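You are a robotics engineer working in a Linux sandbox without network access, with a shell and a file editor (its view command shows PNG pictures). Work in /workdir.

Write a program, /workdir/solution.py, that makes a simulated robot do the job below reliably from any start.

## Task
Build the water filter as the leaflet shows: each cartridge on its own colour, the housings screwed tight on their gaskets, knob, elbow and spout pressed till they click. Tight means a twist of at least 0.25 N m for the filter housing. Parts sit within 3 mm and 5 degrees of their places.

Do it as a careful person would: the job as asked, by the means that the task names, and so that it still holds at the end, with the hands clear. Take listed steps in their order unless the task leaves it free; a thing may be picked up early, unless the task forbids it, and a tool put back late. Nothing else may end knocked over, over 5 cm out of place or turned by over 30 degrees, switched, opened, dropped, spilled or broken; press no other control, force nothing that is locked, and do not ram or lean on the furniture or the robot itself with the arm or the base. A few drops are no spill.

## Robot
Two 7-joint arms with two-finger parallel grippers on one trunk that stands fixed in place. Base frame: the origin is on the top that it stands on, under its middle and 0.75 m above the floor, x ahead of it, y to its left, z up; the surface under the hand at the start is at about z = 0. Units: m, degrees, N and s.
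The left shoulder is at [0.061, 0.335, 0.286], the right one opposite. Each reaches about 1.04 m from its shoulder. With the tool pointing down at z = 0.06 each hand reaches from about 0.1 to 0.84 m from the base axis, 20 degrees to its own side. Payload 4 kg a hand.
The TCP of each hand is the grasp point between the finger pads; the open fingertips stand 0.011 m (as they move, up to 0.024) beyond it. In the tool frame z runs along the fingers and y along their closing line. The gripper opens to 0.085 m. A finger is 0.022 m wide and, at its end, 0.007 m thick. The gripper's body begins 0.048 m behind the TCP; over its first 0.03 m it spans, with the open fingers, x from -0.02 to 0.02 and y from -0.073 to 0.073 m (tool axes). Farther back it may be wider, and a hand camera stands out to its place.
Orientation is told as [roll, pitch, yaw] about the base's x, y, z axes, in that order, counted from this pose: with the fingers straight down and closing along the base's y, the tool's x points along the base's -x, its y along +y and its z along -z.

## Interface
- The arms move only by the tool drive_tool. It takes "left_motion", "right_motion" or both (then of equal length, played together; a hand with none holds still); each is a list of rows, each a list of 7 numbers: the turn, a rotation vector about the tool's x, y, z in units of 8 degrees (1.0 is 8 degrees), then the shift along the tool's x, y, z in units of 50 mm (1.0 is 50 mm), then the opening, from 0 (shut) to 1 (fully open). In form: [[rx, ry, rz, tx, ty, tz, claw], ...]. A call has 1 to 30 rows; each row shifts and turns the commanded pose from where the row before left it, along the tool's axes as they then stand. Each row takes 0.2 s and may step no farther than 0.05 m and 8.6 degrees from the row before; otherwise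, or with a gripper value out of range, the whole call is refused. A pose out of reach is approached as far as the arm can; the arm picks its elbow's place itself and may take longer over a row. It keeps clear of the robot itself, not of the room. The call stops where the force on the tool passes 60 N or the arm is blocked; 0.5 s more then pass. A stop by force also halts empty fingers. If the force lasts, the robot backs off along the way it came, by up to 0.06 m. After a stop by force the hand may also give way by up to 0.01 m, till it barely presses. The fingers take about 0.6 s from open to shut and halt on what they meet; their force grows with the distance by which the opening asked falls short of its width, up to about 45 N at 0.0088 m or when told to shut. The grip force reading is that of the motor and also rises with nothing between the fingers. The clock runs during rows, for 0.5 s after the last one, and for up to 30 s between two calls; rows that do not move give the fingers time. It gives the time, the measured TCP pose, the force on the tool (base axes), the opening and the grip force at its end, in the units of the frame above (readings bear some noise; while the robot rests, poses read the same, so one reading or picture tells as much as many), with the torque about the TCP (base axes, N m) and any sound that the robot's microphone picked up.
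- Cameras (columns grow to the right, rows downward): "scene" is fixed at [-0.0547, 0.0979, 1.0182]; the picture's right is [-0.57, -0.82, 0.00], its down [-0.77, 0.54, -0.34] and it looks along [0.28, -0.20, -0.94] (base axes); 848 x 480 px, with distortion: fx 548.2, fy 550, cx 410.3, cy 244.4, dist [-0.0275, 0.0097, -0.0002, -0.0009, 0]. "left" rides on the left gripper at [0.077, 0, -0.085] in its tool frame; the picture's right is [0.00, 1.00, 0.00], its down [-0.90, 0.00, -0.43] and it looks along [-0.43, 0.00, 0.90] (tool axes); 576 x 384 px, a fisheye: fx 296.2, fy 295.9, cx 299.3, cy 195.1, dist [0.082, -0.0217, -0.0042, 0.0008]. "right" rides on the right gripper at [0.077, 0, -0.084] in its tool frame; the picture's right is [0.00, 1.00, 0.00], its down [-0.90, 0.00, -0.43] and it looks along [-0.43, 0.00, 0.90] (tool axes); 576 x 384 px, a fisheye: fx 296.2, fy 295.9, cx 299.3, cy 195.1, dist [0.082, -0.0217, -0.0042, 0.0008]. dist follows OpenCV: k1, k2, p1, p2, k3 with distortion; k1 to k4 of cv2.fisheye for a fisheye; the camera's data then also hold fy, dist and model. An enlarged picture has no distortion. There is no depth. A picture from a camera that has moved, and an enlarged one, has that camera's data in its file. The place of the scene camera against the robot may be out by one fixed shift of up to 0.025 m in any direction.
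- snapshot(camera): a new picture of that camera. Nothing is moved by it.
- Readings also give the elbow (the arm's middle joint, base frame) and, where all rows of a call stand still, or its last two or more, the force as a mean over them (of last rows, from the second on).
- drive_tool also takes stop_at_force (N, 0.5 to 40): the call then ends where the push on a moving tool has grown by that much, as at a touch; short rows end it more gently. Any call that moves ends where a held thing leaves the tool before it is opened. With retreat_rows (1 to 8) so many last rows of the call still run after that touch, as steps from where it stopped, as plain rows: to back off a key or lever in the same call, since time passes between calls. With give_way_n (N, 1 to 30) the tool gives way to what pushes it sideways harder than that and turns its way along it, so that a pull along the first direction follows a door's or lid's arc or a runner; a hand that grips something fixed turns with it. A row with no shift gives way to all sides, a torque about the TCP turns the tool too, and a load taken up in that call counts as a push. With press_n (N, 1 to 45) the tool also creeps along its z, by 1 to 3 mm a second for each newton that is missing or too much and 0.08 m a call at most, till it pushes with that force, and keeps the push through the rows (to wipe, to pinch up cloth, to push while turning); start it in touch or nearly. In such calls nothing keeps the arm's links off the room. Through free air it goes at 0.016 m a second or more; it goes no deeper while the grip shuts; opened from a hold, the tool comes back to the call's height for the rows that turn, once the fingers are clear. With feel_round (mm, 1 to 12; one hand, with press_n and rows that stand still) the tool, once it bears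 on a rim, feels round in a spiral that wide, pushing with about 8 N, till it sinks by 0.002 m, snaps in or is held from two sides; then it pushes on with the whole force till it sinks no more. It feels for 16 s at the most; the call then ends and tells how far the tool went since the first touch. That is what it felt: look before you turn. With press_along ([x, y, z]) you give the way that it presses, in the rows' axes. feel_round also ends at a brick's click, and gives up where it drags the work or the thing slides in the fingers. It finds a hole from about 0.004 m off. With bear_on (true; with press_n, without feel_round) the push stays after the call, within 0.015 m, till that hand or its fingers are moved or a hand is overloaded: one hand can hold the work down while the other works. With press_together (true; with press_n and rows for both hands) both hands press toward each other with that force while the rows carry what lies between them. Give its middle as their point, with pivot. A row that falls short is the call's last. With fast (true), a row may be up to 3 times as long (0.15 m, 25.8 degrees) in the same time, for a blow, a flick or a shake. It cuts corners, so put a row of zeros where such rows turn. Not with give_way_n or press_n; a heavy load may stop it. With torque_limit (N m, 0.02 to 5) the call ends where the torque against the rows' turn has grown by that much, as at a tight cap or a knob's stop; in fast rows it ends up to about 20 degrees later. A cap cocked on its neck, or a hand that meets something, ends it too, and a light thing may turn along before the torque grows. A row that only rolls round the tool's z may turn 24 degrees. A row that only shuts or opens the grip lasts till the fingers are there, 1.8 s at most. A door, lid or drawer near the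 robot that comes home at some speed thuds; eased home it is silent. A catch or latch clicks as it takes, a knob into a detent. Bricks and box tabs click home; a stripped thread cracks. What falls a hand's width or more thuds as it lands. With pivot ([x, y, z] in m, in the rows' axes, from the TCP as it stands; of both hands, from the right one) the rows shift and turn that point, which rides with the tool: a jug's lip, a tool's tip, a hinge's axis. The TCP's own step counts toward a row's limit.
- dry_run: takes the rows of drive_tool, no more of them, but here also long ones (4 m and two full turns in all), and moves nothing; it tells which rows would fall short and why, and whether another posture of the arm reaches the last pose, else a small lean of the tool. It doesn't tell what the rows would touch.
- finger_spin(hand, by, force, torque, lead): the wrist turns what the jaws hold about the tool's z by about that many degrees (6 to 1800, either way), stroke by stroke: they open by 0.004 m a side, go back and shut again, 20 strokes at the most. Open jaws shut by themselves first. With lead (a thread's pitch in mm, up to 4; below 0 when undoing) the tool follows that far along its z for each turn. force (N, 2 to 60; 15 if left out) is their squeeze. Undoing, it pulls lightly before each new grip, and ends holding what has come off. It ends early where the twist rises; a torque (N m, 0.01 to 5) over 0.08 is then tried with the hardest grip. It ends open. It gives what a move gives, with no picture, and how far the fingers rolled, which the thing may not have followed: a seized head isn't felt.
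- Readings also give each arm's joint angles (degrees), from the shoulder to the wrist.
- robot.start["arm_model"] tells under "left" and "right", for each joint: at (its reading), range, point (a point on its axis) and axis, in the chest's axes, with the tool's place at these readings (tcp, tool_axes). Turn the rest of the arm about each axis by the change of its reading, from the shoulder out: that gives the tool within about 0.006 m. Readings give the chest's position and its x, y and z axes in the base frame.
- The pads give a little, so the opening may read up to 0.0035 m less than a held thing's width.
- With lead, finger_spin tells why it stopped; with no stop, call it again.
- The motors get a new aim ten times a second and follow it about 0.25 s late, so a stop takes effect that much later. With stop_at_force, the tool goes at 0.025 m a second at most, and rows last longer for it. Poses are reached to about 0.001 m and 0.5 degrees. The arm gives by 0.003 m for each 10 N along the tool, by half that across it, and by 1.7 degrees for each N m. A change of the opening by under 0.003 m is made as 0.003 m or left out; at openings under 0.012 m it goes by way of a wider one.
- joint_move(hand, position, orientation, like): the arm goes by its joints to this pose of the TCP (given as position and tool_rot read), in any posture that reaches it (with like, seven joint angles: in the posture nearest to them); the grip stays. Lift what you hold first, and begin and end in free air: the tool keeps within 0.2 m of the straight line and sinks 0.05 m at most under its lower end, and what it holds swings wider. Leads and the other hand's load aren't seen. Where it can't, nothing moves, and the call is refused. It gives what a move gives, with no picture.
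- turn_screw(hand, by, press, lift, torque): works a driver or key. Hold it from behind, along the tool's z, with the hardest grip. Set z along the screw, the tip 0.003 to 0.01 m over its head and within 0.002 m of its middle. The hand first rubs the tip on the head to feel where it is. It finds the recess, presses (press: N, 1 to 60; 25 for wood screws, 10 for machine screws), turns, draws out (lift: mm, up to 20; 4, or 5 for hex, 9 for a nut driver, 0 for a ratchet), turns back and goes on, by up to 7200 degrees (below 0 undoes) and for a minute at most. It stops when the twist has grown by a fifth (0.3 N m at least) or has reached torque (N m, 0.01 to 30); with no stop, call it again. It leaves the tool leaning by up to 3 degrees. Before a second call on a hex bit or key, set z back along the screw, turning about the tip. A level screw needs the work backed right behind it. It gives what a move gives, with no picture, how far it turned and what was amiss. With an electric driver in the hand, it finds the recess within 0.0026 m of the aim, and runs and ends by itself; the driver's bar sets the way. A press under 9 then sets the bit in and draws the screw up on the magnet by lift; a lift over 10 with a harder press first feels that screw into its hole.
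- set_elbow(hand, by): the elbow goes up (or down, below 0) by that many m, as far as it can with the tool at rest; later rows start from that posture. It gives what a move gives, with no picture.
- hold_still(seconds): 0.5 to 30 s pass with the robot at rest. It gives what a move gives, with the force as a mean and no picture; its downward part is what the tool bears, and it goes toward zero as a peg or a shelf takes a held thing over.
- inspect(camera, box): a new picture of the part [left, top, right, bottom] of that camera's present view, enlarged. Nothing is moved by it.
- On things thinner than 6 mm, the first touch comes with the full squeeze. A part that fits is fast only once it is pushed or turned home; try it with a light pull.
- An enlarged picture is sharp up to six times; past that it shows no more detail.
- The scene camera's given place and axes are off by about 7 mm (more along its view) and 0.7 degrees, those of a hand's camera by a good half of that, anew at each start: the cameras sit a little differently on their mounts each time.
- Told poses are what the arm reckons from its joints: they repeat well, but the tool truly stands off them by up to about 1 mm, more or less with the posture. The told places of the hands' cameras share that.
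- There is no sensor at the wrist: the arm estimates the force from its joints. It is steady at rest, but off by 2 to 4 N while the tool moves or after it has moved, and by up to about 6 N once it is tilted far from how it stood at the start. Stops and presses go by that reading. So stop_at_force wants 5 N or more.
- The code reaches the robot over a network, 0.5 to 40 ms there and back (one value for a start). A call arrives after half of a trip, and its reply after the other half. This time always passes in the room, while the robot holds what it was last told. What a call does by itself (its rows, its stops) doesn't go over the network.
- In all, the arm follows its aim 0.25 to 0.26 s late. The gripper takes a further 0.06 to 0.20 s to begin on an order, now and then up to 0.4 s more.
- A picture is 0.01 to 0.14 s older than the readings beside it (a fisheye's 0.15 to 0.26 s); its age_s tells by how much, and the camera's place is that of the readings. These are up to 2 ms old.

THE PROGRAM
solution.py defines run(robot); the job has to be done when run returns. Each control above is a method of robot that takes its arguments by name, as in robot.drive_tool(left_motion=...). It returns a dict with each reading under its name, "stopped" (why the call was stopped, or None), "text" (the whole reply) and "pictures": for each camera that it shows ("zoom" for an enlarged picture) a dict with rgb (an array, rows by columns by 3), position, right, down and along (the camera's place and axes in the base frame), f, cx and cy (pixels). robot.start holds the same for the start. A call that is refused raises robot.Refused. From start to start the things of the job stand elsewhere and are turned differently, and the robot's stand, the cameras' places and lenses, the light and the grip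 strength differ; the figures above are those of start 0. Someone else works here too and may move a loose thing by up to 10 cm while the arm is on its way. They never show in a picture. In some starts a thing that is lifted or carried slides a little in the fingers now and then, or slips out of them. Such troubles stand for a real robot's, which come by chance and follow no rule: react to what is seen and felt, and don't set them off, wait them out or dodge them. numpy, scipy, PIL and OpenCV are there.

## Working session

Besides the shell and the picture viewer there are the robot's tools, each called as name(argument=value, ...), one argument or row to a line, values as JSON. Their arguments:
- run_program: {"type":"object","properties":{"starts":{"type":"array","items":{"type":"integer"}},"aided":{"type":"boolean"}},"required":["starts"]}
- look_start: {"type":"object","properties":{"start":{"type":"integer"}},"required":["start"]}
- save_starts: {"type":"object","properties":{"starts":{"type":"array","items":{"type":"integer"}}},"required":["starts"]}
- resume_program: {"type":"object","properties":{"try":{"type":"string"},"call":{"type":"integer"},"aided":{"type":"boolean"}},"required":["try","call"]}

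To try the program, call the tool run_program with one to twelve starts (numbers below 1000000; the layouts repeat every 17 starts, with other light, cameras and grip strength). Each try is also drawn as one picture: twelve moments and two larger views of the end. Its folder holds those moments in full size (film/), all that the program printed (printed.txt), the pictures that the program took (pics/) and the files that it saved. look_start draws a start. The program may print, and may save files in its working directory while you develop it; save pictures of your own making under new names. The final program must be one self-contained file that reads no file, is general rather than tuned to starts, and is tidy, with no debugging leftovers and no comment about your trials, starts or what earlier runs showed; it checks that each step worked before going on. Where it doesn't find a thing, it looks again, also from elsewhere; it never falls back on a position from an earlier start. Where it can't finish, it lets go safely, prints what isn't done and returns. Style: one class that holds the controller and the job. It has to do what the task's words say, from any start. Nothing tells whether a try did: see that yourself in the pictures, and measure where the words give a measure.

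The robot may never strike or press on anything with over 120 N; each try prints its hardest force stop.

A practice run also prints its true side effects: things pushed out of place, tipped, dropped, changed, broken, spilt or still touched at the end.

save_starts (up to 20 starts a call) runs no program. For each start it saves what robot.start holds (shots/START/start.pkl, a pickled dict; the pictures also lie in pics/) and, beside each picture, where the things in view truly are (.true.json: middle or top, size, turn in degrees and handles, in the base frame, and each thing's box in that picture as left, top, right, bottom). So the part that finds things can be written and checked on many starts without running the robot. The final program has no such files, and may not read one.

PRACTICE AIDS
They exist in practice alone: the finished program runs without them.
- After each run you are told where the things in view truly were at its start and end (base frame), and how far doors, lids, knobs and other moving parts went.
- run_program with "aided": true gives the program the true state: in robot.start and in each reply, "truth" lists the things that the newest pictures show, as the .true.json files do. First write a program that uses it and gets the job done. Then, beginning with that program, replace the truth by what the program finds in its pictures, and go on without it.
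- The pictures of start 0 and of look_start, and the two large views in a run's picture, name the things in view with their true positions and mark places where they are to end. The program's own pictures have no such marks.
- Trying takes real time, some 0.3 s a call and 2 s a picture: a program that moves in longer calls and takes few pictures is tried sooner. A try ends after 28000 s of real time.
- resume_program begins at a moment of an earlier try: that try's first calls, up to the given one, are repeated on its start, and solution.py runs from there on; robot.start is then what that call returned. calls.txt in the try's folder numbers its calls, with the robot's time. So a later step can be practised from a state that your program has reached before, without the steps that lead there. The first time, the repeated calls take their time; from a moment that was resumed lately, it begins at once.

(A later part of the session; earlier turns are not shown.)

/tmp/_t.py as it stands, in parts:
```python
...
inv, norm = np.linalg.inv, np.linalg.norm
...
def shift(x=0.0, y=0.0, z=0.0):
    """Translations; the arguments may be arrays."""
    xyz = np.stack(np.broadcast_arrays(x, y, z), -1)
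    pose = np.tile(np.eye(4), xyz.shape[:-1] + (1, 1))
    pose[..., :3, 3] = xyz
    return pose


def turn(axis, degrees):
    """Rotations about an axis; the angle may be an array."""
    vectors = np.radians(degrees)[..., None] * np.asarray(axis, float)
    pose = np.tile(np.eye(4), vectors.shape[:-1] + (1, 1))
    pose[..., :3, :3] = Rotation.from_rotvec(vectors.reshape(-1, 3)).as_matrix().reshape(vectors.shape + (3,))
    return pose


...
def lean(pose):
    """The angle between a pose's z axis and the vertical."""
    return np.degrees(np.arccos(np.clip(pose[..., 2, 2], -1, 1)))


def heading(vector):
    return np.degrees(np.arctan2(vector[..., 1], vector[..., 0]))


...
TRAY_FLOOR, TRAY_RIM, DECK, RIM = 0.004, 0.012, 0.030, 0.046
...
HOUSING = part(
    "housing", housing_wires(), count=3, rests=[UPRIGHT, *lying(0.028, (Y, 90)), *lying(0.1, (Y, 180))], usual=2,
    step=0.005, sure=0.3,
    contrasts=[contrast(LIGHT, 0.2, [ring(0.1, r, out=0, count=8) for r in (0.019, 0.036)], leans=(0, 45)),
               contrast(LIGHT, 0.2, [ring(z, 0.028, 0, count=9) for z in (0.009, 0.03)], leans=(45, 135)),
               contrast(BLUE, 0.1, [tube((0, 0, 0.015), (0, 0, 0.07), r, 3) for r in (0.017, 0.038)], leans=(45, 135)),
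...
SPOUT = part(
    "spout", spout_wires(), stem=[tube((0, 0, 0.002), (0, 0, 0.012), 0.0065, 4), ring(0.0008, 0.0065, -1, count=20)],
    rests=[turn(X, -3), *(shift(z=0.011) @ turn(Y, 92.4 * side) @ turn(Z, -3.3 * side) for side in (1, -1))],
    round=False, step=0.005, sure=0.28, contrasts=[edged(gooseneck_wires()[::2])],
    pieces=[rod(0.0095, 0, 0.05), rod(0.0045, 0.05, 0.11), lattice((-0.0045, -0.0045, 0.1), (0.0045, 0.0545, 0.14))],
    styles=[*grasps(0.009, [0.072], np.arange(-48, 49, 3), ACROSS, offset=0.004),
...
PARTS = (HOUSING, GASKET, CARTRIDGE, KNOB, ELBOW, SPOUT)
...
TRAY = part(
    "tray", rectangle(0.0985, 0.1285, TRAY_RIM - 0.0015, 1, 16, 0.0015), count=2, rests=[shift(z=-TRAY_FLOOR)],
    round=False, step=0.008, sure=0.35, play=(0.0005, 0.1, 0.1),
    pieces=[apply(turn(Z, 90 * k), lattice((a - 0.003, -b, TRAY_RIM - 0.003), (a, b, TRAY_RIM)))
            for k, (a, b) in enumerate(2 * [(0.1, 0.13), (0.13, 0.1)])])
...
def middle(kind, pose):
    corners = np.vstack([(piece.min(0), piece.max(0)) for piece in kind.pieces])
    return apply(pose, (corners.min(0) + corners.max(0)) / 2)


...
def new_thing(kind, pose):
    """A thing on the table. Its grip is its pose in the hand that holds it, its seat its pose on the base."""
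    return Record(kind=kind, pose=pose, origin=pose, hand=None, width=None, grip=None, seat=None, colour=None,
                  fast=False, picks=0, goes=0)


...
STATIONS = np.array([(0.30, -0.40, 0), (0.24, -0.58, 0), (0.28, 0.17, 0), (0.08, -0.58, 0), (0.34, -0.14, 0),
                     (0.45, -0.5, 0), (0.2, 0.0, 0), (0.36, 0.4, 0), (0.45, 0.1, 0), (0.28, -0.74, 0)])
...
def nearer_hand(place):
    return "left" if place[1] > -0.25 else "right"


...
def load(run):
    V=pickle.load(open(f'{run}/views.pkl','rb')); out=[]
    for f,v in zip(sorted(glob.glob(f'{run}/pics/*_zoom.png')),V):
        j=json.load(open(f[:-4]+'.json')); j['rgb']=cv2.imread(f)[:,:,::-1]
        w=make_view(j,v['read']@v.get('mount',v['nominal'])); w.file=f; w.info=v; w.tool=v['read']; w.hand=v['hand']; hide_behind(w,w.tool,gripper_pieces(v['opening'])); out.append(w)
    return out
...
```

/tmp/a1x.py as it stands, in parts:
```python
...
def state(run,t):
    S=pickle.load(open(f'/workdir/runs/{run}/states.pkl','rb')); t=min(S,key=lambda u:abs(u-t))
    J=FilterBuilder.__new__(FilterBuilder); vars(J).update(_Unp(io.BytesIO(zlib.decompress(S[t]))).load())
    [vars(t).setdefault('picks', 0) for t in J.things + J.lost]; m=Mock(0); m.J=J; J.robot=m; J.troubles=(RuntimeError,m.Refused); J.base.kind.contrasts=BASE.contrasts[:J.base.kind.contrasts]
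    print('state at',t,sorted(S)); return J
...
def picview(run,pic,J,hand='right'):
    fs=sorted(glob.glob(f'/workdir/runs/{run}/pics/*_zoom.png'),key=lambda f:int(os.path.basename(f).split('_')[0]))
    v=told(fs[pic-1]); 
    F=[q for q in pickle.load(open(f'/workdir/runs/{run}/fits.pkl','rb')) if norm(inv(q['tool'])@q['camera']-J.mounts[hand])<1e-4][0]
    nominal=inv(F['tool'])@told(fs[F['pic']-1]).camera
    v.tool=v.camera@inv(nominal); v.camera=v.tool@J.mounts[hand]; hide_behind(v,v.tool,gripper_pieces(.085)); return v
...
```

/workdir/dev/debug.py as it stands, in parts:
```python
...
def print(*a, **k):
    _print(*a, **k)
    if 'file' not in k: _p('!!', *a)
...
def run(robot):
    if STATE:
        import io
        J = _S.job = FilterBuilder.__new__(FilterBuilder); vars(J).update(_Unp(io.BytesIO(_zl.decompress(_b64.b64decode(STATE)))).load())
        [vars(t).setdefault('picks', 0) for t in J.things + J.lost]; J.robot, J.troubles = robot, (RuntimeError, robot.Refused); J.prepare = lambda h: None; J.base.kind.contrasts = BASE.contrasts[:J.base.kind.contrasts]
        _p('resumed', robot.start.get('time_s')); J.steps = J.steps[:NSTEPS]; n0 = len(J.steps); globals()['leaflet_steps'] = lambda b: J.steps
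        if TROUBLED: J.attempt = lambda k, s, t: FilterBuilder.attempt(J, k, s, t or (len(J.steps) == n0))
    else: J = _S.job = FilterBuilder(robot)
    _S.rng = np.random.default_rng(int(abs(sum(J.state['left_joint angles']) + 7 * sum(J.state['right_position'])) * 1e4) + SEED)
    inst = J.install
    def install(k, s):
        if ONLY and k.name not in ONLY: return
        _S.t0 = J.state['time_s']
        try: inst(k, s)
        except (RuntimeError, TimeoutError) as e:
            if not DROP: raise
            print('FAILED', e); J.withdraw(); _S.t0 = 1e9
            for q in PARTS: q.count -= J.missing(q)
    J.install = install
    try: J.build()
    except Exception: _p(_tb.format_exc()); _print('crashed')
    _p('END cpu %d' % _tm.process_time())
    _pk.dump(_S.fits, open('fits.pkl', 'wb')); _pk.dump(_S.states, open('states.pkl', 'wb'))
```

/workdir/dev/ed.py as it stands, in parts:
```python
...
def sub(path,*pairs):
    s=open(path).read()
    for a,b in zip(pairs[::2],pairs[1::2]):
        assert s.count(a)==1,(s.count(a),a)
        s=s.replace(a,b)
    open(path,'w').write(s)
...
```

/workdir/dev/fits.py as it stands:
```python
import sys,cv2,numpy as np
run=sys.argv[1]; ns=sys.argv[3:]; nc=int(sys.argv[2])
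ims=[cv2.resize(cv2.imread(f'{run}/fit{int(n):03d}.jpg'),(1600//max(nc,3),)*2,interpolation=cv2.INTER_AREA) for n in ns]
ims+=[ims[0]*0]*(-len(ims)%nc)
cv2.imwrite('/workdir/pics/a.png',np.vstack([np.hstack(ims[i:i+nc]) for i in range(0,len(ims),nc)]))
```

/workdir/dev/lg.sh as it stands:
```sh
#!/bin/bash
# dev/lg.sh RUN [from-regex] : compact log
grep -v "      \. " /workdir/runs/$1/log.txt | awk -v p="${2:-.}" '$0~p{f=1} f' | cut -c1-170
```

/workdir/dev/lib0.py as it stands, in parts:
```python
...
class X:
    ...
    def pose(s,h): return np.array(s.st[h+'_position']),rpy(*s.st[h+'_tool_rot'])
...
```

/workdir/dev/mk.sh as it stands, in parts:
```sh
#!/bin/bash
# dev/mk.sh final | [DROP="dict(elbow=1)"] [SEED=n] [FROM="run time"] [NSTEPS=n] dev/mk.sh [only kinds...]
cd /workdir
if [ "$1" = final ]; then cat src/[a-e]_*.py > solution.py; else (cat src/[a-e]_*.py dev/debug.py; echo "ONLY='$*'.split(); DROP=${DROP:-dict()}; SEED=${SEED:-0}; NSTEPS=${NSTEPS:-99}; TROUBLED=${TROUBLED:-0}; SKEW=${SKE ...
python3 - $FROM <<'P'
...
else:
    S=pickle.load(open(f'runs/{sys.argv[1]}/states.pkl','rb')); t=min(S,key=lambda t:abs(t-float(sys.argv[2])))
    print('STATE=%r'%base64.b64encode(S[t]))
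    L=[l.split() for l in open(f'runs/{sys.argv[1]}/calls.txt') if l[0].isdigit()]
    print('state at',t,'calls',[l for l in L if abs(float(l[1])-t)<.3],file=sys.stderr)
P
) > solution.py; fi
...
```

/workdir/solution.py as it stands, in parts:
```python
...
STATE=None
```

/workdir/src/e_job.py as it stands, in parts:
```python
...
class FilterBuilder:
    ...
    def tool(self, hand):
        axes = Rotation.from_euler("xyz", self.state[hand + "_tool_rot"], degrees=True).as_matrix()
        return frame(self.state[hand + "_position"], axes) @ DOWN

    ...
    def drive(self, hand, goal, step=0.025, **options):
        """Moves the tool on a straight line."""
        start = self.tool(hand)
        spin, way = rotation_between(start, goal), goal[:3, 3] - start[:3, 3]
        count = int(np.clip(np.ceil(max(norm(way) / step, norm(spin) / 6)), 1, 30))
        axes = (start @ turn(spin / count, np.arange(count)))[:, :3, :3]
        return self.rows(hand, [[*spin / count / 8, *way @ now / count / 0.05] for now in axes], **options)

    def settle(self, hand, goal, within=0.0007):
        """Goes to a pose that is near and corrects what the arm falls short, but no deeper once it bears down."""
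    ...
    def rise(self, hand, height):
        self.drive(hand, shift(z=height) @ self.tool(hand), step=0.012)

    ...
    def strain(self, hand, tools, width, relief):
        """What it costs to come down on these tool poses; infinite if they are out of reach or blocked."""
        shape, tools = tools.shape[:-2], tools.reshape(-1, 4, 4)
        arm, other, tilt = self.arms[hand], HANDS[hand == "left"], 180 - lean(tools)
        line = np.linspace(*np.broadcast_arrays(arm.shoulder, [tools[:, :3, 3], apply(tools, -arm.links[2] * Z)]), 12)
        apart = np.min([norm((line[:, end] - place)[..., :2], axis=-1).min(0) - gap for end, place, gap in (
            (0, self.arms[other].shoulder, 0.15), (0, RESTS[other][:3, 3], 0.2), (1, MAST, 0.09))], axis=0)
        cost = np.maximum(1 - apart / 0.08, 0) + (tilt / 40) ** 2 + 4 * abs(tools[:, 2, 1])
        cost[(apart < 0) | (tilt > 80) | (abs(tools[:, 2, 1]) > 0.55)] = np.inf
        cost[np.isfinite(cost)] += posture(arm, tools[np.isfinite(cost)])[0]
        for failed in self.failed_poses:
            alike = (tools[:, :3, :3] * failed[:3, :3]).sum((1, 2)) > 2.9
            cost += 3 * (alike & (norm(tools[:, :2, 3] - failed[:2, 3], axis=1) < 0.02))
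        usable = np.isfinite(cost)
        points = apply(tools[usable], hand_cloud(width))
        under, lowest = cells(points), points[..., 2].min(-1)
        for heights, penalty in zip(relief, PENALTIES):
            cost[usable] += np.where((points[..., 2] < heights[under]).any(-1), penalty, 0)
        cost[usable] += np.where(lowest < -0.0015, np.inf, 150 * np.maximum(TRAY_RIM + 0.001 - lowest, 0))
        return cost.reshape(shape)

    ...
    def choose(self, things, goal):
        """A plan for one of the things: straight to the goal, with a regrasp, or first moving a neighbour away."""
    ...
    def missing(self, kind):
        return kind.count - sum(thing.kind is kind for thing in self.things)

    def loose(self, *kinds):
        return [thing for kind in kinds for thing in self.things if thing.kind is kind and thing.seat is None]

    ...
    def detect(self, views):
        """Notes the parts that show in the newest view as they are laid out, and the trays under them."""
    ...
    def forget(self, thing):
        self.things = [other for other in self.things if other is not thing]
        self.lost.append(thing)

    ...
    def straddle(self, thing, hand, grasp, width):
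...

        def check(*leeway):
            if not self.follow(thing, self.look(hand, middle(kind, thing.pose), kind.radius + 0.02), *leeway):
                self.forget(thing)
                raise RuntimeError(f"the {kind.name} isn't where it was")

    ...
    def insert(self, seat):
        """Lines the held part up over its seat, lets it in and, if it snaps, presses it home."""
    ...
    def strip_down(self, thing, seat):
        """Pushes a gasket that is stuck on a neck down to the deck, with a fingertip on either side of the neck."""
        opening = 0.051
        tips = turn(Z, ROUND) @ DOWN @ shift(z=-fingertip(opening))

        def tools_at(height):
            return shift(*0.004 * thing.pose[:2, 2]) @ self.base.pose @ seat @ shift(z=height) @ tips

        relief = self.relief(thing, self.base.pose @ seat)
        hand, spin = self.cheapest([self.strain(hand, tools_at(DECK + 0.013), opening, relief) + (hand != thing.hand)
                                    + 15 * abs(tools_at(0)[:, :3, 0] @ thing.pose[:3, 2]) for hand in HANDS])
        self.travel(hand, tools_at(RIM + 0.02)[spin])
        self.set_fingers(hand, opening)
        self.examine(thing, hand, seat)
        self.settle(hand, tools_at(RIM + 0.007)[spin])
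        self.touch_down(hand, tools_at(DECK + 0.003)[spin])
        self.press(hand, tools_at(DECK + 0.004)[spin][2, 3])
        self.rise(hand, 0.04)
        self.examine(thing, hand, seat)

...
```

View /workdir/pics/a.png

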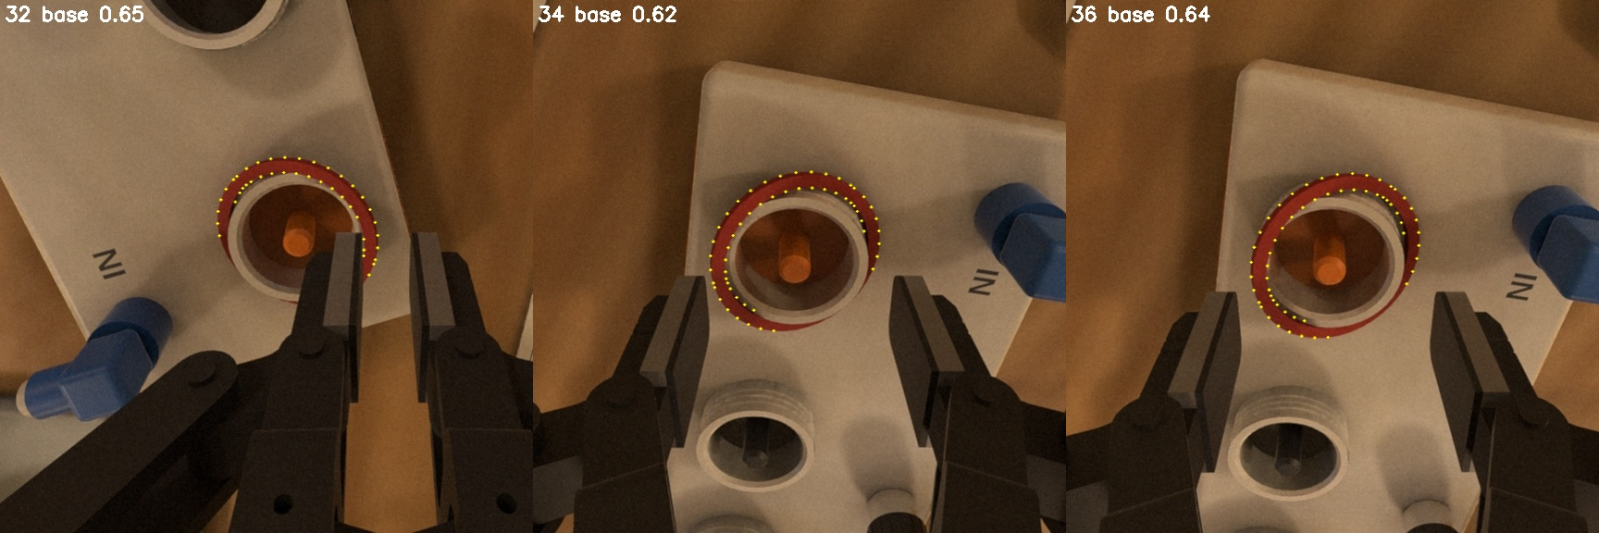

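```bash
cd /workdir; python3 - <<'P'
import sys; sys.path.insert(0,'/workdir/dev')
from ed import *
sub('src/e_job.py',
'''with a fingertip on either side of the neck."""
        opening = 0.051''','''with a fingertip on either side of the neck.

        If it hangs steeply, one fingertip first draws its high side off the rim, from within.
        """
        opening = 0.051''',
'''        def tools_at(height):
            return shift(*0.004 * thing.pose[:2, 2]) @ self.base.pose @ seat @ shift(z=height) @ tips
''','''        def tools_at(height, aside=0):
            downhill = thing.pose[:2, 2] * (0.004 + aside / max(norm(thing.pose[:2, 2]), 0.01))
            return shift(*downhill) @ self.base.pose @ seat @ shift(z=height) @ tips
''',
'''        self.settle(hand, tools_at(RIM + 0.007)[spin])
''','''        if lean(thing.pose) > 12:
            self.settle(hand, tools_at(RIM + 0.007, 0.014)[spin])
            self.settle(hand, tools_at(RIM + 0.0012, 0.014)[spin])
            self.drive(hand, tools_at(RIM + 0.0012, 0.007)[spin], step=0.0007, stop_at_force=6)
            self.rise(hand, 0.006)
        self.settle(hand, tools_at(RIM + 0.007)[spin])
''')
sub('dev/mk.sh','''    S=pickle.load(open(f'runs/{sys.argv[1]}/states.pkl','rb')); t=min(S,key=lambda t:abs(t-float(sys.argv[2])))
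    print('STATE=%r'%base64.b64encode(S[t]))
    L=[l.split() for l in open(f'runs/{sys.argv[1]}/calls.txt') if l[0].isdigit()]
    print('state at',t,'calls',[l for l in L if abs(float(l[1])-t)<.3],file=sys.stderr)
''','''    out={}
    for run,at in zip(sys.argv[1::2],sys.argv[2::2]):
        S=pickle.load(open(f'runs/{run}/states.pkl','rb')); t=min(S,key=lambda t:abs(t-float(at)))
        out[t]=base64.b64encode(S[t])
        L=[l.split() for l in open(f'runs/{run}/calls.txt') if l[0].isdigit()]
        print(run,'state at',t,'calls',[l for l in L if abs(float(l[1])-t)<.3],file=sys.stderr)
    print('STATE=%r'%out)
''')
sub('dev/debug.py','_b64.b64decode(STATE)',"_b64.b64decode(STATE[min(STATE, key=lambda t: abs(t - robot.start['time_s']))])")
P
FROM="040_start100 362.9 040_start98 560.1 040_start107 489 040_start103 1610.2" NSTEPS=1 TROUBLED=1 dev/mk.sh
```

```text
040_start100 state at 362.9 calls [['198', '362.9', 's', 'hold_still'], ['199', '362.9', 's', 'inspect']]
040_start98 state at 560.1 calls [['334', '560.1', 's', 'hold_still'], ['335', '560.1', 's', 'inspect']]
040_start107 state at 489.6 calls [['299', '489.6', 's', 'drive_tool']]
040_start103 state at 1610.2 calls [['660', '1610.2', 's', 'drive_tool']]
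```

resume_program(
  try="040_start100",
  call=199,
)

```text
start 100: the program ran to its end; ended at 422 s after 39 calls; force stops 0; side effects: none; picture: runs/041_start100/film.png
truly, at the start (base frame, m): water filter base middle [0.268, -0.196, 0.028], turned 115.0 degrees; housing gasket middle [0.238, 0.046, 0.014], turned -1.0 degrees; sediment cartridge middle [0.138, 0.131, 0.047], turned -1.0 degrees; housing gasket middle [0.238, 0.13, 0.014], turned -1.0 degrees; carbon cartridge middle [0.139, 0.215, 0.047], turned -1.0 degrees; housing gasket middle [0.239, 0.214, 0.014], turned -1.0 degrees; mineral cartridge middle [0.138, 0.047, 0.047], turned -1.0 degrees; filter housing middle [0.153, -0.419, 0.054], turned 180.0 degrees; filter housing middle [0.14, -0.52, 0.032], turned -92.0 degrees; filter housing middle [0.111, -0.681, 0.028], turned -82.0 degrees; swivel spout middle [0.255, -0.586, 0.073], turned -180.0 degrees; inlet elbow middle [0.255, -0.489, 0.023], turned 180.0 degrees; tap knob middle [0.255, -0.415, 0.015], turned 180.0 degrees; water filter leaflet middle [0.532, -0.139, 0.133], turned -88.0 degrees; filter housing tray middle [0.205, -0.505, 0.011], turned 180.0 degrees
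truly, at the end (base frame, m): water filter base middle [0.268, -0.196, 0.028], turned 115.0 degrees; housing gasket middle [0.237, 0.047, 0.014], turned 0.0 degrees; sediment cartridge middle [0.138, 0.132, 0.047], turned 0.0 degrees; housing gasket middle [0.331, -0.264, 0.032], turned 68.0 degrees; carbon cartridge middle [0.138, 0.216, 0.047], turned 0.0 degrees; housing gasket middle [0.238, 0.215, 0.014], turned 0.0 degrees; mineral cartridge middle [0.137, 0.048, 0.047], turned 0.0 degrees; filter housing middle [0.152, -0.419, 0.054], turned -180.0 degrees; filter housing middle [0.183, -0.52, 0.032], turned -1.0 degrees; filter housing middle [0.111, -0.681, 0.028], turned -82.0 degrees; swivel spout middle [0.255, -0.586, 0.073], turned -180.0 degrees; inlet elbow middle [0.269, -0.317, 0.049], turned 115.0 degrees; tap knob middle [0.211, -0.174, 0.053], turned -125.0 degrees; blind slat middle [0.68, 0.8, 0.356], turned to -5.0 degrees (shut -5.0, open 75.0); blind slat middle [0.68, 0.8, 0.335], turned to -5.0 degrees (shut -5.0, open 75.0); filter housing tray middle [0.205, -0.505, 0.011], turned -180.0 degrees
truly, parts that move: blind slat turns from -5 (shut) to 75 (open) degrees: -5 at the start, -5 to -5 on the way, -5 at the end; blind slat turns from -5 (shut) to 75 (open) degrees: -5 at the start, -5 to -5 on the way, -5 at the end; blind slat turns from -5 (shut) to 75 (open) degrees: -5 at the start, -5 to -5 on the way, -5 at the end
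```

resume_program(
  try="040_start98",
  call=335,
)

```text
start 98: the program ran to its end; ended at 1289 s after 396 calls; force stops 0; side effects: none; picture: runs/042_start98/film.png
truly, at the start (base frame, m): water filter base middle [0.411, -0.138, 0.028], turned -84.0 degrees; housing gasket middle [0.347, 0.071, 0.014], turned 0.0 degrees; sediment cartridge middle [0.247, 0.155, 0.047], turned 0.0 degrees; housing gasket middle [0.347, 0.155, 0.014], turned 0.0 degrees; carbon cartridge middle [0.247, 0.239, 0.047], turned 0.0 degrees; housing gasket middle [0.347, 0.239, 0.014], turned 0.0 degrees; mineral cartridge middle [0.247, 0.071, 0.047], turned 0.0 degrees; filter housing middle [0.253, -0.369, 0.054], turned 180.0 degrees; filter housing middle [0.253, -0.455, 0.054], turned 180.0 degrees; filter housing middle [0.237, -0.612, 0.028], turned -3.0 degrees; swivel spout middle [0.355, -0.536, 0.073], turned -180.0 degrees; inlet elbow middle [0.355, -0.439, 0.023], turned 180.0 degrees; tap knob middle [0.355, -0.365, 0.015], turned 180.0 degrees; water filter leaflet middle [0.621, -0.168, 0.133], turned -91.0 degrees; spray bottle trigger middle [0.5, -0.799, 0.097], turned to -0.0 degrees (shut 0.0, open 20.0); filter housing tray middle [0.305, -0.455, 0.011], turned 180.0 degrees
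truly, at the end (base frame, m): water filter base middle [0.411, -0.138, 0.028], turned -84.0 degrees; housing gasket middle [0.382, -0.141, 0.032], turned -2.0 degrees; sediment cartridge middle [0.252, 0.166, 0.047], turned 0.0 degrees; housing gasket middle [0.391, -0.228, 0.032], turned -33.0 degrees; carbon cartridge middle [0.252, 0.25, 0.047], turned 0.0 degrees; housing gasket middle [0.375, -0.052, 0.032], turned -37.0 degrees; mineral cartridge middle [0.253, 0.082, 0.047], turned 1.0 degrees; filter housing middle [0.253, -0.369, 0.054], turned 180.0 degrees; filter housing middle [0.253, -0.455, 0.054], turned 180.0 degrees; filter housing middle [0.237, -0.612, 0.028], turned -3.0 degrees; swivel spout middle [0.355, -0.536, 0.073], turned -180.0 degrees; inlet elbow middle [0.45, -0.023, 0.049], turned -84.0 degrees; tap knob middle [0.457, -0.177, 0.053], turned -78.0 degrees
truly, parts that move: spray bottle trigger turns from 0 (shut) to 20 (open) degrees: -0 at the start, -0 to -0 on the way, -0 at the end
gasket: the right hand falls short
gasket: the right hand falls short
gasket: the fingers missed it
gasket: the right hand falls short
gasket: the fingers missed it
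gasket: the gasket isn't where it was
gasket: the gasket isn't where it was
gasket: the gasket isn't where it was
gasket: the gasket isn't where it was
gasket: the gasket isn't where it was
gasket: the gasket isn't where it was
gasket: it slipped out of the fingers
```

```bash
cd /workdir; ls runs | tail -3; for r in $(ls runs | tail -2); do echo == $r; dev/lg.sh $r | head -60; done
```

```text
040_start99
041_start100
042_start98
== 041_start100
 362.9 resumed 362.9
 362.9 INSTALL gasket
 362.9   find_base
 376.9    follow base #1 0.74 True d (0.8 0.2 0.1|0.0 0.0 -0.1)
 376.9   strip_down
 390.7    follow base #2 0.61 True d (-0.8 -0.3 -0.1|-0.0 0.0 0.2)
 390.7    examine #3 0.64 (-0.1 2.8 40.1|-21.7 -4.2 0.2) lean 22.1 False
 411.3    press low
 413.7    follow base #4 0.63 True d (-0.2 0.2 -0.1|-0.0 -0.0 0.0)
 413.7    examine #5 0.61 (0.3 -0.7 29.5|0.2 0.2 -0.0) lean 0.3 False
 422.4 END cpu 5
== 042_start98
 560.1 resumed 560.1
 560.1 INSTALL gasket
 560.1   find_base
 573.2    follow base #1 0.74 True d (1.2 -0.1 0.1|0.0 -0.0 -0.1)
 573.2   plan gasket right cost 2.1 tilt 8 w 0.006 [0.3215 0.2252 0.0104] lean 8 
 591.1    follow gasket #2 0.68 True d (-0.5 -0.6 -1.2|0.1 0.2 0.0)
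 596.5    follow gasket #3 0.69 True d (0.3 -0.1 -0.5|0.2 0.1 0.0)
 598.2 !! gasket: the right hand falls short
 598.2   find_base
 613.6    follow base #4 0.73 True d (-0.4 0.2 0.1|0.0 0.0 -0.1)
 613.6   plan gasket right cost 2.5 tilt 8 w 0.006 [0.3213 0.2245 0.0087] lean 8 
 630.3    follow gasket #5 0.68 True d (-0.2 -0.2 0.0|-0.3 -0.1 -0.0)
 633.8    follow gasket #6 0.71 True d (0.1 0.1 -0.1|0.2 -0.0 0.0)
 635.5 !! gasket: the right hand falls short
 635.5   find_base
 651.1    follow base #7 0.74 True d (0.3 -0.4 0.0|0.0 -0.0 0.0)
 651.1   plan gasket right cost 2.6 tilt 8 w 0.006 [0.3212 0.2245 0.0086] lean 8 
 667.8    follow gasket #8 0.68 True d (0.6 0.6 0.3|0.0 -0.0 0.0)
 673.6    follow gasket #9 0.69 True d (-0.2 0.1 -0.3|0.0 0.1 0.0)
 682.6    forget gasket [0.3216 0.2252 0.0087]
 682.6 !! gasket: the fingers missed it
 682.6   find_base
 697.8    follow base #10 0.73 True d (-0.3 0.1 0.1|0.0 0.0 0.0)
 702.9    follow tray #11 0.66 True d (0.4 1.7 0.0|0.0 0.0 0.0)
 702.9   found gasket [0.3219 0.2274 0.0037] lean 10 0.82  pic 11
 711.6    locate #15 0.66 True [0.3217 0.2264 0.0105] lean 9 d (-0.2 -1.0 6.9|6.9 -16.3 3.8)
 711.6   plan gasket right cost 2.5 tilt 8 w 0.006 [0.3217 0.2264 0.0105] lean 8 
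 732.2    follow gasket #16 0.68 True d (-0.5 -0.3 -1.3|0.3 0.2 0.0)
 737.2    follow gasket #17 0.70 True d (0.0 0.3 -0.4|0.1 0.2 0.0)
 740.4 !! gasket: the right hand falls short
 740.4   find_base
 756.9    follow base #18 0.74 True d (-0.2 0.1 0.0|0.0 0.0 0.0)
 756.9   plan gasket right cost 3.6 tilt 8 w 0.006 [0.3212 0.2263 0.0088] lean 8 
 773.3    follow gasket #19 0.66 True d (0.3 -0.6 -0.1|-0.0 -0.1 -0.0)
 776.7    follow gasket #20 0.69 True d (-0.0 0.0 -0.1|-0.0 -0.1 -0.0)
 785.2    forget gasket [0.3215 0.2258 0.0086]
 785.2 !! gasket: the fingers missed it
 785.2   find_base
 800.5    follow base #21 0.72 True d (0.0 -0.4 0.0|0.0 -0.0 -0.1)
 805.8    follow tray #22 0.62 True d (0.8 2.8 0.0|0.0 0.0 0.1)
 805.8    forget cartridge [0.2463 0.2399 0.0421]
 805.8    forget cartridge [0.2463 0.1547 0.0432]
 805.8   found gasket [0.3243 0.2309 0.0079] lean 15 0.80  pic 20
 814.7    locate #26 0.71 True [0.3238 0.2305 0.0093] lean 9 d (-0.5 -0.3 1.4|9.3 -20.2 -1.8)
 814.7   found cartridge [0.2488 0.2449 0.0426] lean 0 0.72 [ 0.0381 -0.0725  1.1768] pic 20
 828.3    locate #35 0.00 True [0.2497 0.2442 0.0466] lean 0 d (1.0 -0.7 4.0|0.0 -0.1 -0.0)
 828.3   found cartridge [0.2486 0.16   0.0436] lean 0 0.62 [ 0.5909 -0.9687  1.4182] pic 20
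 835.9    locate #38 0.00 True [0.2497 0.1603 0.0461] lean 0 d (1.1 0.3 2.5|0.1 -0.2 0.0)
 835.9   plan gasket right cost 3.9 tilt 8 w 0.006 [0.3238 0.2305 0.0093] lean 8 
 853.1    follow gasket #39 0.64 True d (-0.0 -0.5 -0.5|0.1 0.0 0.0)
 857.3    follow gasket #40 0.00 False d (0.0 0.0 0.0|0.0 0.0 0.0)
 857.3    forget gasket [0.3238 0.2301 0.0088]
 857.3 !! gasket: the gasket isn't where it was
 857.3   find_base
 873.4    follow base #41 0.73 True d (-0.0 0.2 0.0|0.0 0.0 0.1)
 878.5    follow tray #42 0.67 True d (0.2 0.2 -0.0|0.0 0.0 0.0)
 878.5   found gasket [0.3244 0.2311 0.0076] lean 15 0.82  pic 30
 887.0    locate #46 0.67 True [0.3238 0.2304 0.0099] lean 9 d (-0.5 -0.6 2.3|9.9 -20.4 1.2)
 887.0   plan gasket right cost 3.8 tilt 8 w 0.006 [0.3238 0.2304 0.0099] lean 8 
 906.5    follow gasket #47 0.67 True d (0.2 -0.4 -0.7|0.0 0.4 0.0)
```

```bash
cd /workdir; ls -ld --time-style=full-iso runs/041* runs/042* solution.py; ls -l --time-style=full-iso runs/042_start98/pics | sed -n '2p;$p'; dev/lg.sh 042_start98 "^ 906.5" | grep -v "follow base\|find_base\|follow tray" | head -60; python3 dev/fits.py runs/042_start98 3 2 3 39 40 47 48
```

```text
drwxr-xr-x 4 agent agent    4096 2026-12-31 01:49:59.759580561 +0000 runs/041_start100
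drwxr-xr-x 4 agent agent    4096 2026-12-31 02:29:42.227694458 +0000 runs/042_start98
-rw-r--r-- 1 agent agent 2103271 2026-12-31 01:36:33.135542000 +0000 solution.py
-rw-r--r-- 1 agent agent    200 1970-01-01 00:00:00.000000000 +0000 378_zoom.json
-rw-r--r-- 1 agent agent 360760 1970-01-01 00:00:00.000000000 +0000 787_zoom.png
 906.5    follow gasket #47 0.67 True d (0.2 -0.4 -0.7|0.0 0.4 0.0)
 910.7    follow gasket #48 0.00 False d (0.0 0.0 0.0|0.0 0.0 0.0)
 910.7    forget gasket [0.324  0.23   0.0091]
 910.7 !! gasket: the gasket isn't where it was
 932.2   found gasket [0.3247 0.2311 0.008 ] lean 17 0.82  pic 36
 940.7    locate #54 0.70 True [0.3237 0.2305 0.0096] lean 9 d (-1.0 -0.6 1.7|9.1 -21.8 -10.8)
 940.7   plan gasket right cost 3.8 tilt 8 w 0.006 [0.3237 0.2305 0.0096] lean 8 
 960.0    follow gasket #55 0.63 True d (0.2 -0.5 -0.9|0.1 0.4 0.0)
 965.6    follow gasket #56 0.00 False d (0.0 0.0 0.0|0.0 0.0 0.0)
 965.6    forget gasket [0.3239 0.23   0.0087]
 965.6 !! gasket: the gasket isn't where it was
 986.7   found gasket [0.3241 0.2309 0.0039] lean 14 0.81  pic 42
 995.2    locate #62 0.69 True [0.324  0.2302 0.0097] lean 9 d (-0.1 -0.7 5.8|8.0 -19.2 2.1)
 995.2   plan gasket right cost 3.8 tilt 8 w 0.006 [0.324  0.2302 0.0097] lean 8 
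1013.2    follow gasket #63 0.65 True d (-0.1 -0.2 -0.8|0.3 0.5 0.0)
1017.3    follow gasket #64 0.00 False d (0.0 0.0 0.0|0.0 0.0 0.0)
1017.3    forget gasket [0.3239 0.2301 0.0089]
1017.3 !! gasket: the gasket isn't where it was
1038.7   found gasket [0.3238 0.231  0.0039] lean 15 0.83  pic 48
1047.3    locate #70 0.71 True [0.3236 0.2303 0.0098] lean 9 d (-0.1 -0.7 5.8|9.2 -20.3 -0.9)
1047.3   plan gasket right cost 3.8 tilt 8 w 0.006 [0.3236 0.2303 0.0098] lean 8 
1065.4    follow gasket #71 0.64 True d (-0.1 -0.3 -0.6|0.3 -0.0 0.0)
1071.0    follow gasket #72 0.00 False d (0.0 0.0 0.0|0.0 0.0 0.0)
1071.0    forget gasket [0.3236 0.23   0.0092]
1071.0 !! gasket: the gasket isn't where it was
1092.2   found gasket [0.3237 0.2309 0.0037] lean 13 0.82  pic 54
1100.8    locate #78 0.70 True [0.3239 0.2303 0.0095] lean 9 d (0.2 -0.7 5.9|8.2 -18.9 6.2)
1100.8   plan gasket right cost 3.9 tilt 8 w 0.006 [0.3239 0.2303 0.0095] lean 8 
1120.4    follow gasket #79 0.65 True d (-0.3 -0.3 -0.5|0.4 -0.0 0.0)
1124.6    follow gasket #80 0.00 False d (0.0 0.0 0.0|0.0 0.0 0.0)
1124.6    forget gasket [0.3236 0.23   0.009 ]
1124.6 !! gasket: the gasket isn't where it was
1145.8   found gasket [0.3245 0.2312 0.0043] lean 12 0.82  pic 60
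1154.4    locate #86 0.68 True [0.3238 0.2302 0.0097] lean 9 d (-0.8 -1.0 5.4|9.4 -16.6 -1.3)
1154.4   plan gasket right cost 3.8 tilt 8 w 0.006 [0.3238 0.2302 0.0097] lean 8 
1173.9    follow gasket #87 0.63 True d (0.1 -0.2 -0.7|0.2 0.1 0.0)
1177.5    follow gasket #88 0.21 True d (-0.2 -0.1 -0.3|0.4 -1.2 -0.0)
1185.1   insert
1196.2    load #89 0.46 True d (-7.0 -0.3 -5.6|10.2 -19.9 0.4)
1201.7    load #91 0.48 True d (0.1 -0.1 0.0|-0.1 -0.4 0.1)
1207.8    forget gasket [ 0.3721 -0.0534  0.0481]
1209.2 !! gasket: it slipped out of the fingers
1228.2    forget cartridge [0.2461 0.0704 0.0444]
1228.2   found gasket [ 0.3735 -0.0526  0.0357] lean 0 0.72  pic 68
1239.1    locate #101 0.60 True [ 0.373  -0.0536  0.0393] lean 18 d (-0.5 -1.0 3.6|11.0 -16.6 77.5)
1239.1   found cartridge [0.2516 0.0843 0.0417] lean 0 0.61 [-0.6286 -0.8518  1.2952] pic 68
1252.0    locate #110 0.00 True [0.2522 0.0824 0.0456] lean 0 d (0.7 -1.8 3.8|-0.1 -0.0 -0.0)
1252.0   strip_down
1259.8    examine #112 0.64 (0.1 -0.7 38.2|5.5 16.8 -0.6) lean 17.7 False
1280.7    press low
1283.0    examine #114 0.68 (-1.3 0.5 29.6|-0.0 -0.1 -0.0) lean 0.1 False
1288.7 END cpu 120
```

View /workdir/pics/a.png

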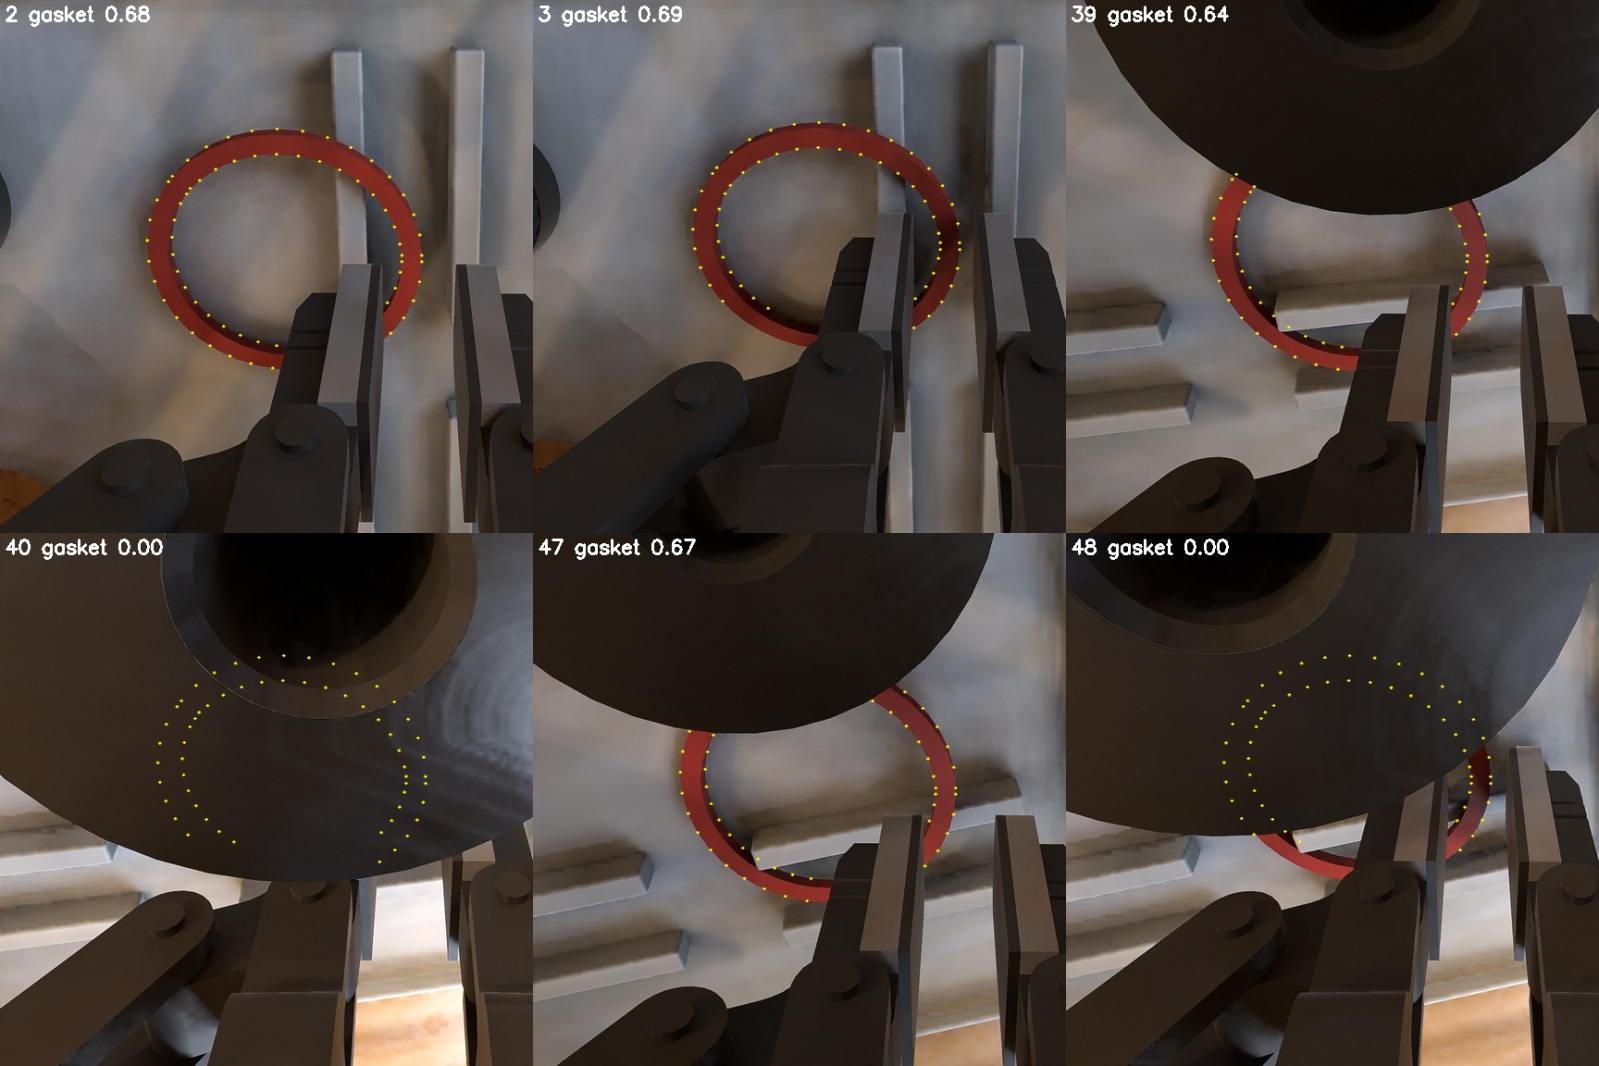

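```bash
cd /workdir; python3 - <<'P'
import sys; sys.path.insert(0,'/workdir/dev')
from ed import *
sub('src/e_job.py',
'''            alike = (tools[:, :3, :3] * failed[:3, :3]).sum((1, 2)) > 2.9
            cost += 3 * (alike & (norm(tools[:, :2, 3] - failed[:2, 3], axis=1) < 0.02))
''','''            alike = np.maximum((tools[:, :3, :3] * failed[:3, :3]).sum((1, 2)) - 2, 0)  # fades out over 60 degrees
            cost += 3 * alike * (norm(tools[:, :2, 3] - failed[:2, 3], axis=1) < 0.03)
''',
'''*leeway):
                self.forget(thing)
''','''*leeway):
                self.failed_poses.append(self.tool(hand))
                self.forget(thing)
''')
P
awk 'length>120{print FILENAME": "FNR": "length}' src/*.py
cat > /tmp/a1.py <<'P'
# the new initial detection, offline, on the first views of recent runs
for run in ('040_start108','040_start99'):
    J=state(run,0); J.things=[t for t in J.things if t.kind.name in('column','base')]
    L=[l for l in open(f'/workdir/runs/{run}/log.txt') if ' found ' in l][:12]; pics=sorted({int(l.split()[-1]) for l in L}); views=[]
    for pic in range(pics[0],pics[-1]+1):
        views.append(picview(run,pic,J,nearer_hand(STATIONS[pic-pics[0]]))); J.detect(views)
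        print(run,pic,'missing',{k.name:J.missing(k) for k in (*PARTS,TRAY) if J.missing(k)})
    for t in J.loose(SPOUT): print('  spout',middle(SPOUT,t.pose),heading(t.pose[:,1]))
J=state('040_start103',1610.2); P=shift(.441,-.031,.1)@turn(Y,180); t=new_thing(HOUSING,P); J.things.append(t)
J.bare_spots=lambda: [np.array(p) for p in [[0.45,-0.53,0.0],[0.42,-0.33,0.0],[0.47,0.19,0.0],[0.3,-0.07,0.0]]]
goal=J.base.pose@J.steps[0][1]@shift(z=HOUSING.home); p=J.choose([t],goal); print(p.cost,p.hand,180-lean(t.pose@p.grasp),None if p.stop is None else (p.stop[:3,3],lean(p.stop)))
P
cat dev/sim.py /tmp/a1.py > /tmp/a1x.py; timeout 300 dev/r.sh /tmp/a1x.py 2>&1 | grep -v "^state at" | cut -c1-200; dev/mk.sh
```

```text
040_start108 11 missing {'housing': 1, 'gasket': 3, 'cartridge': 3, 'spout': 1, 'tray': 1}
040_start108 12 missing {'gasket': 3, 'cartridge': 3, 'tray': 1}
040_start108 13 missing {}
  spout [ 0.3042 -0.5866  0.073 ] -90.46845220615876
040_start99 11 missing {'housing': 1, 'gasket': 3, 'cartridge': 3, 'spout': 1, 'tray': 1}
040_start99 12 missing {'gasket': 3, 'cartridge': 3, 'tray': 1}
040_start99 13 missing {}
  spout [ 0.3109 -0.57    0.0726] -90.95999478415261
9.813602324873973 right 52.0 (array([0.47 , 0.14 , 0.028], dtype=float32), np.float32(90.0))
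```

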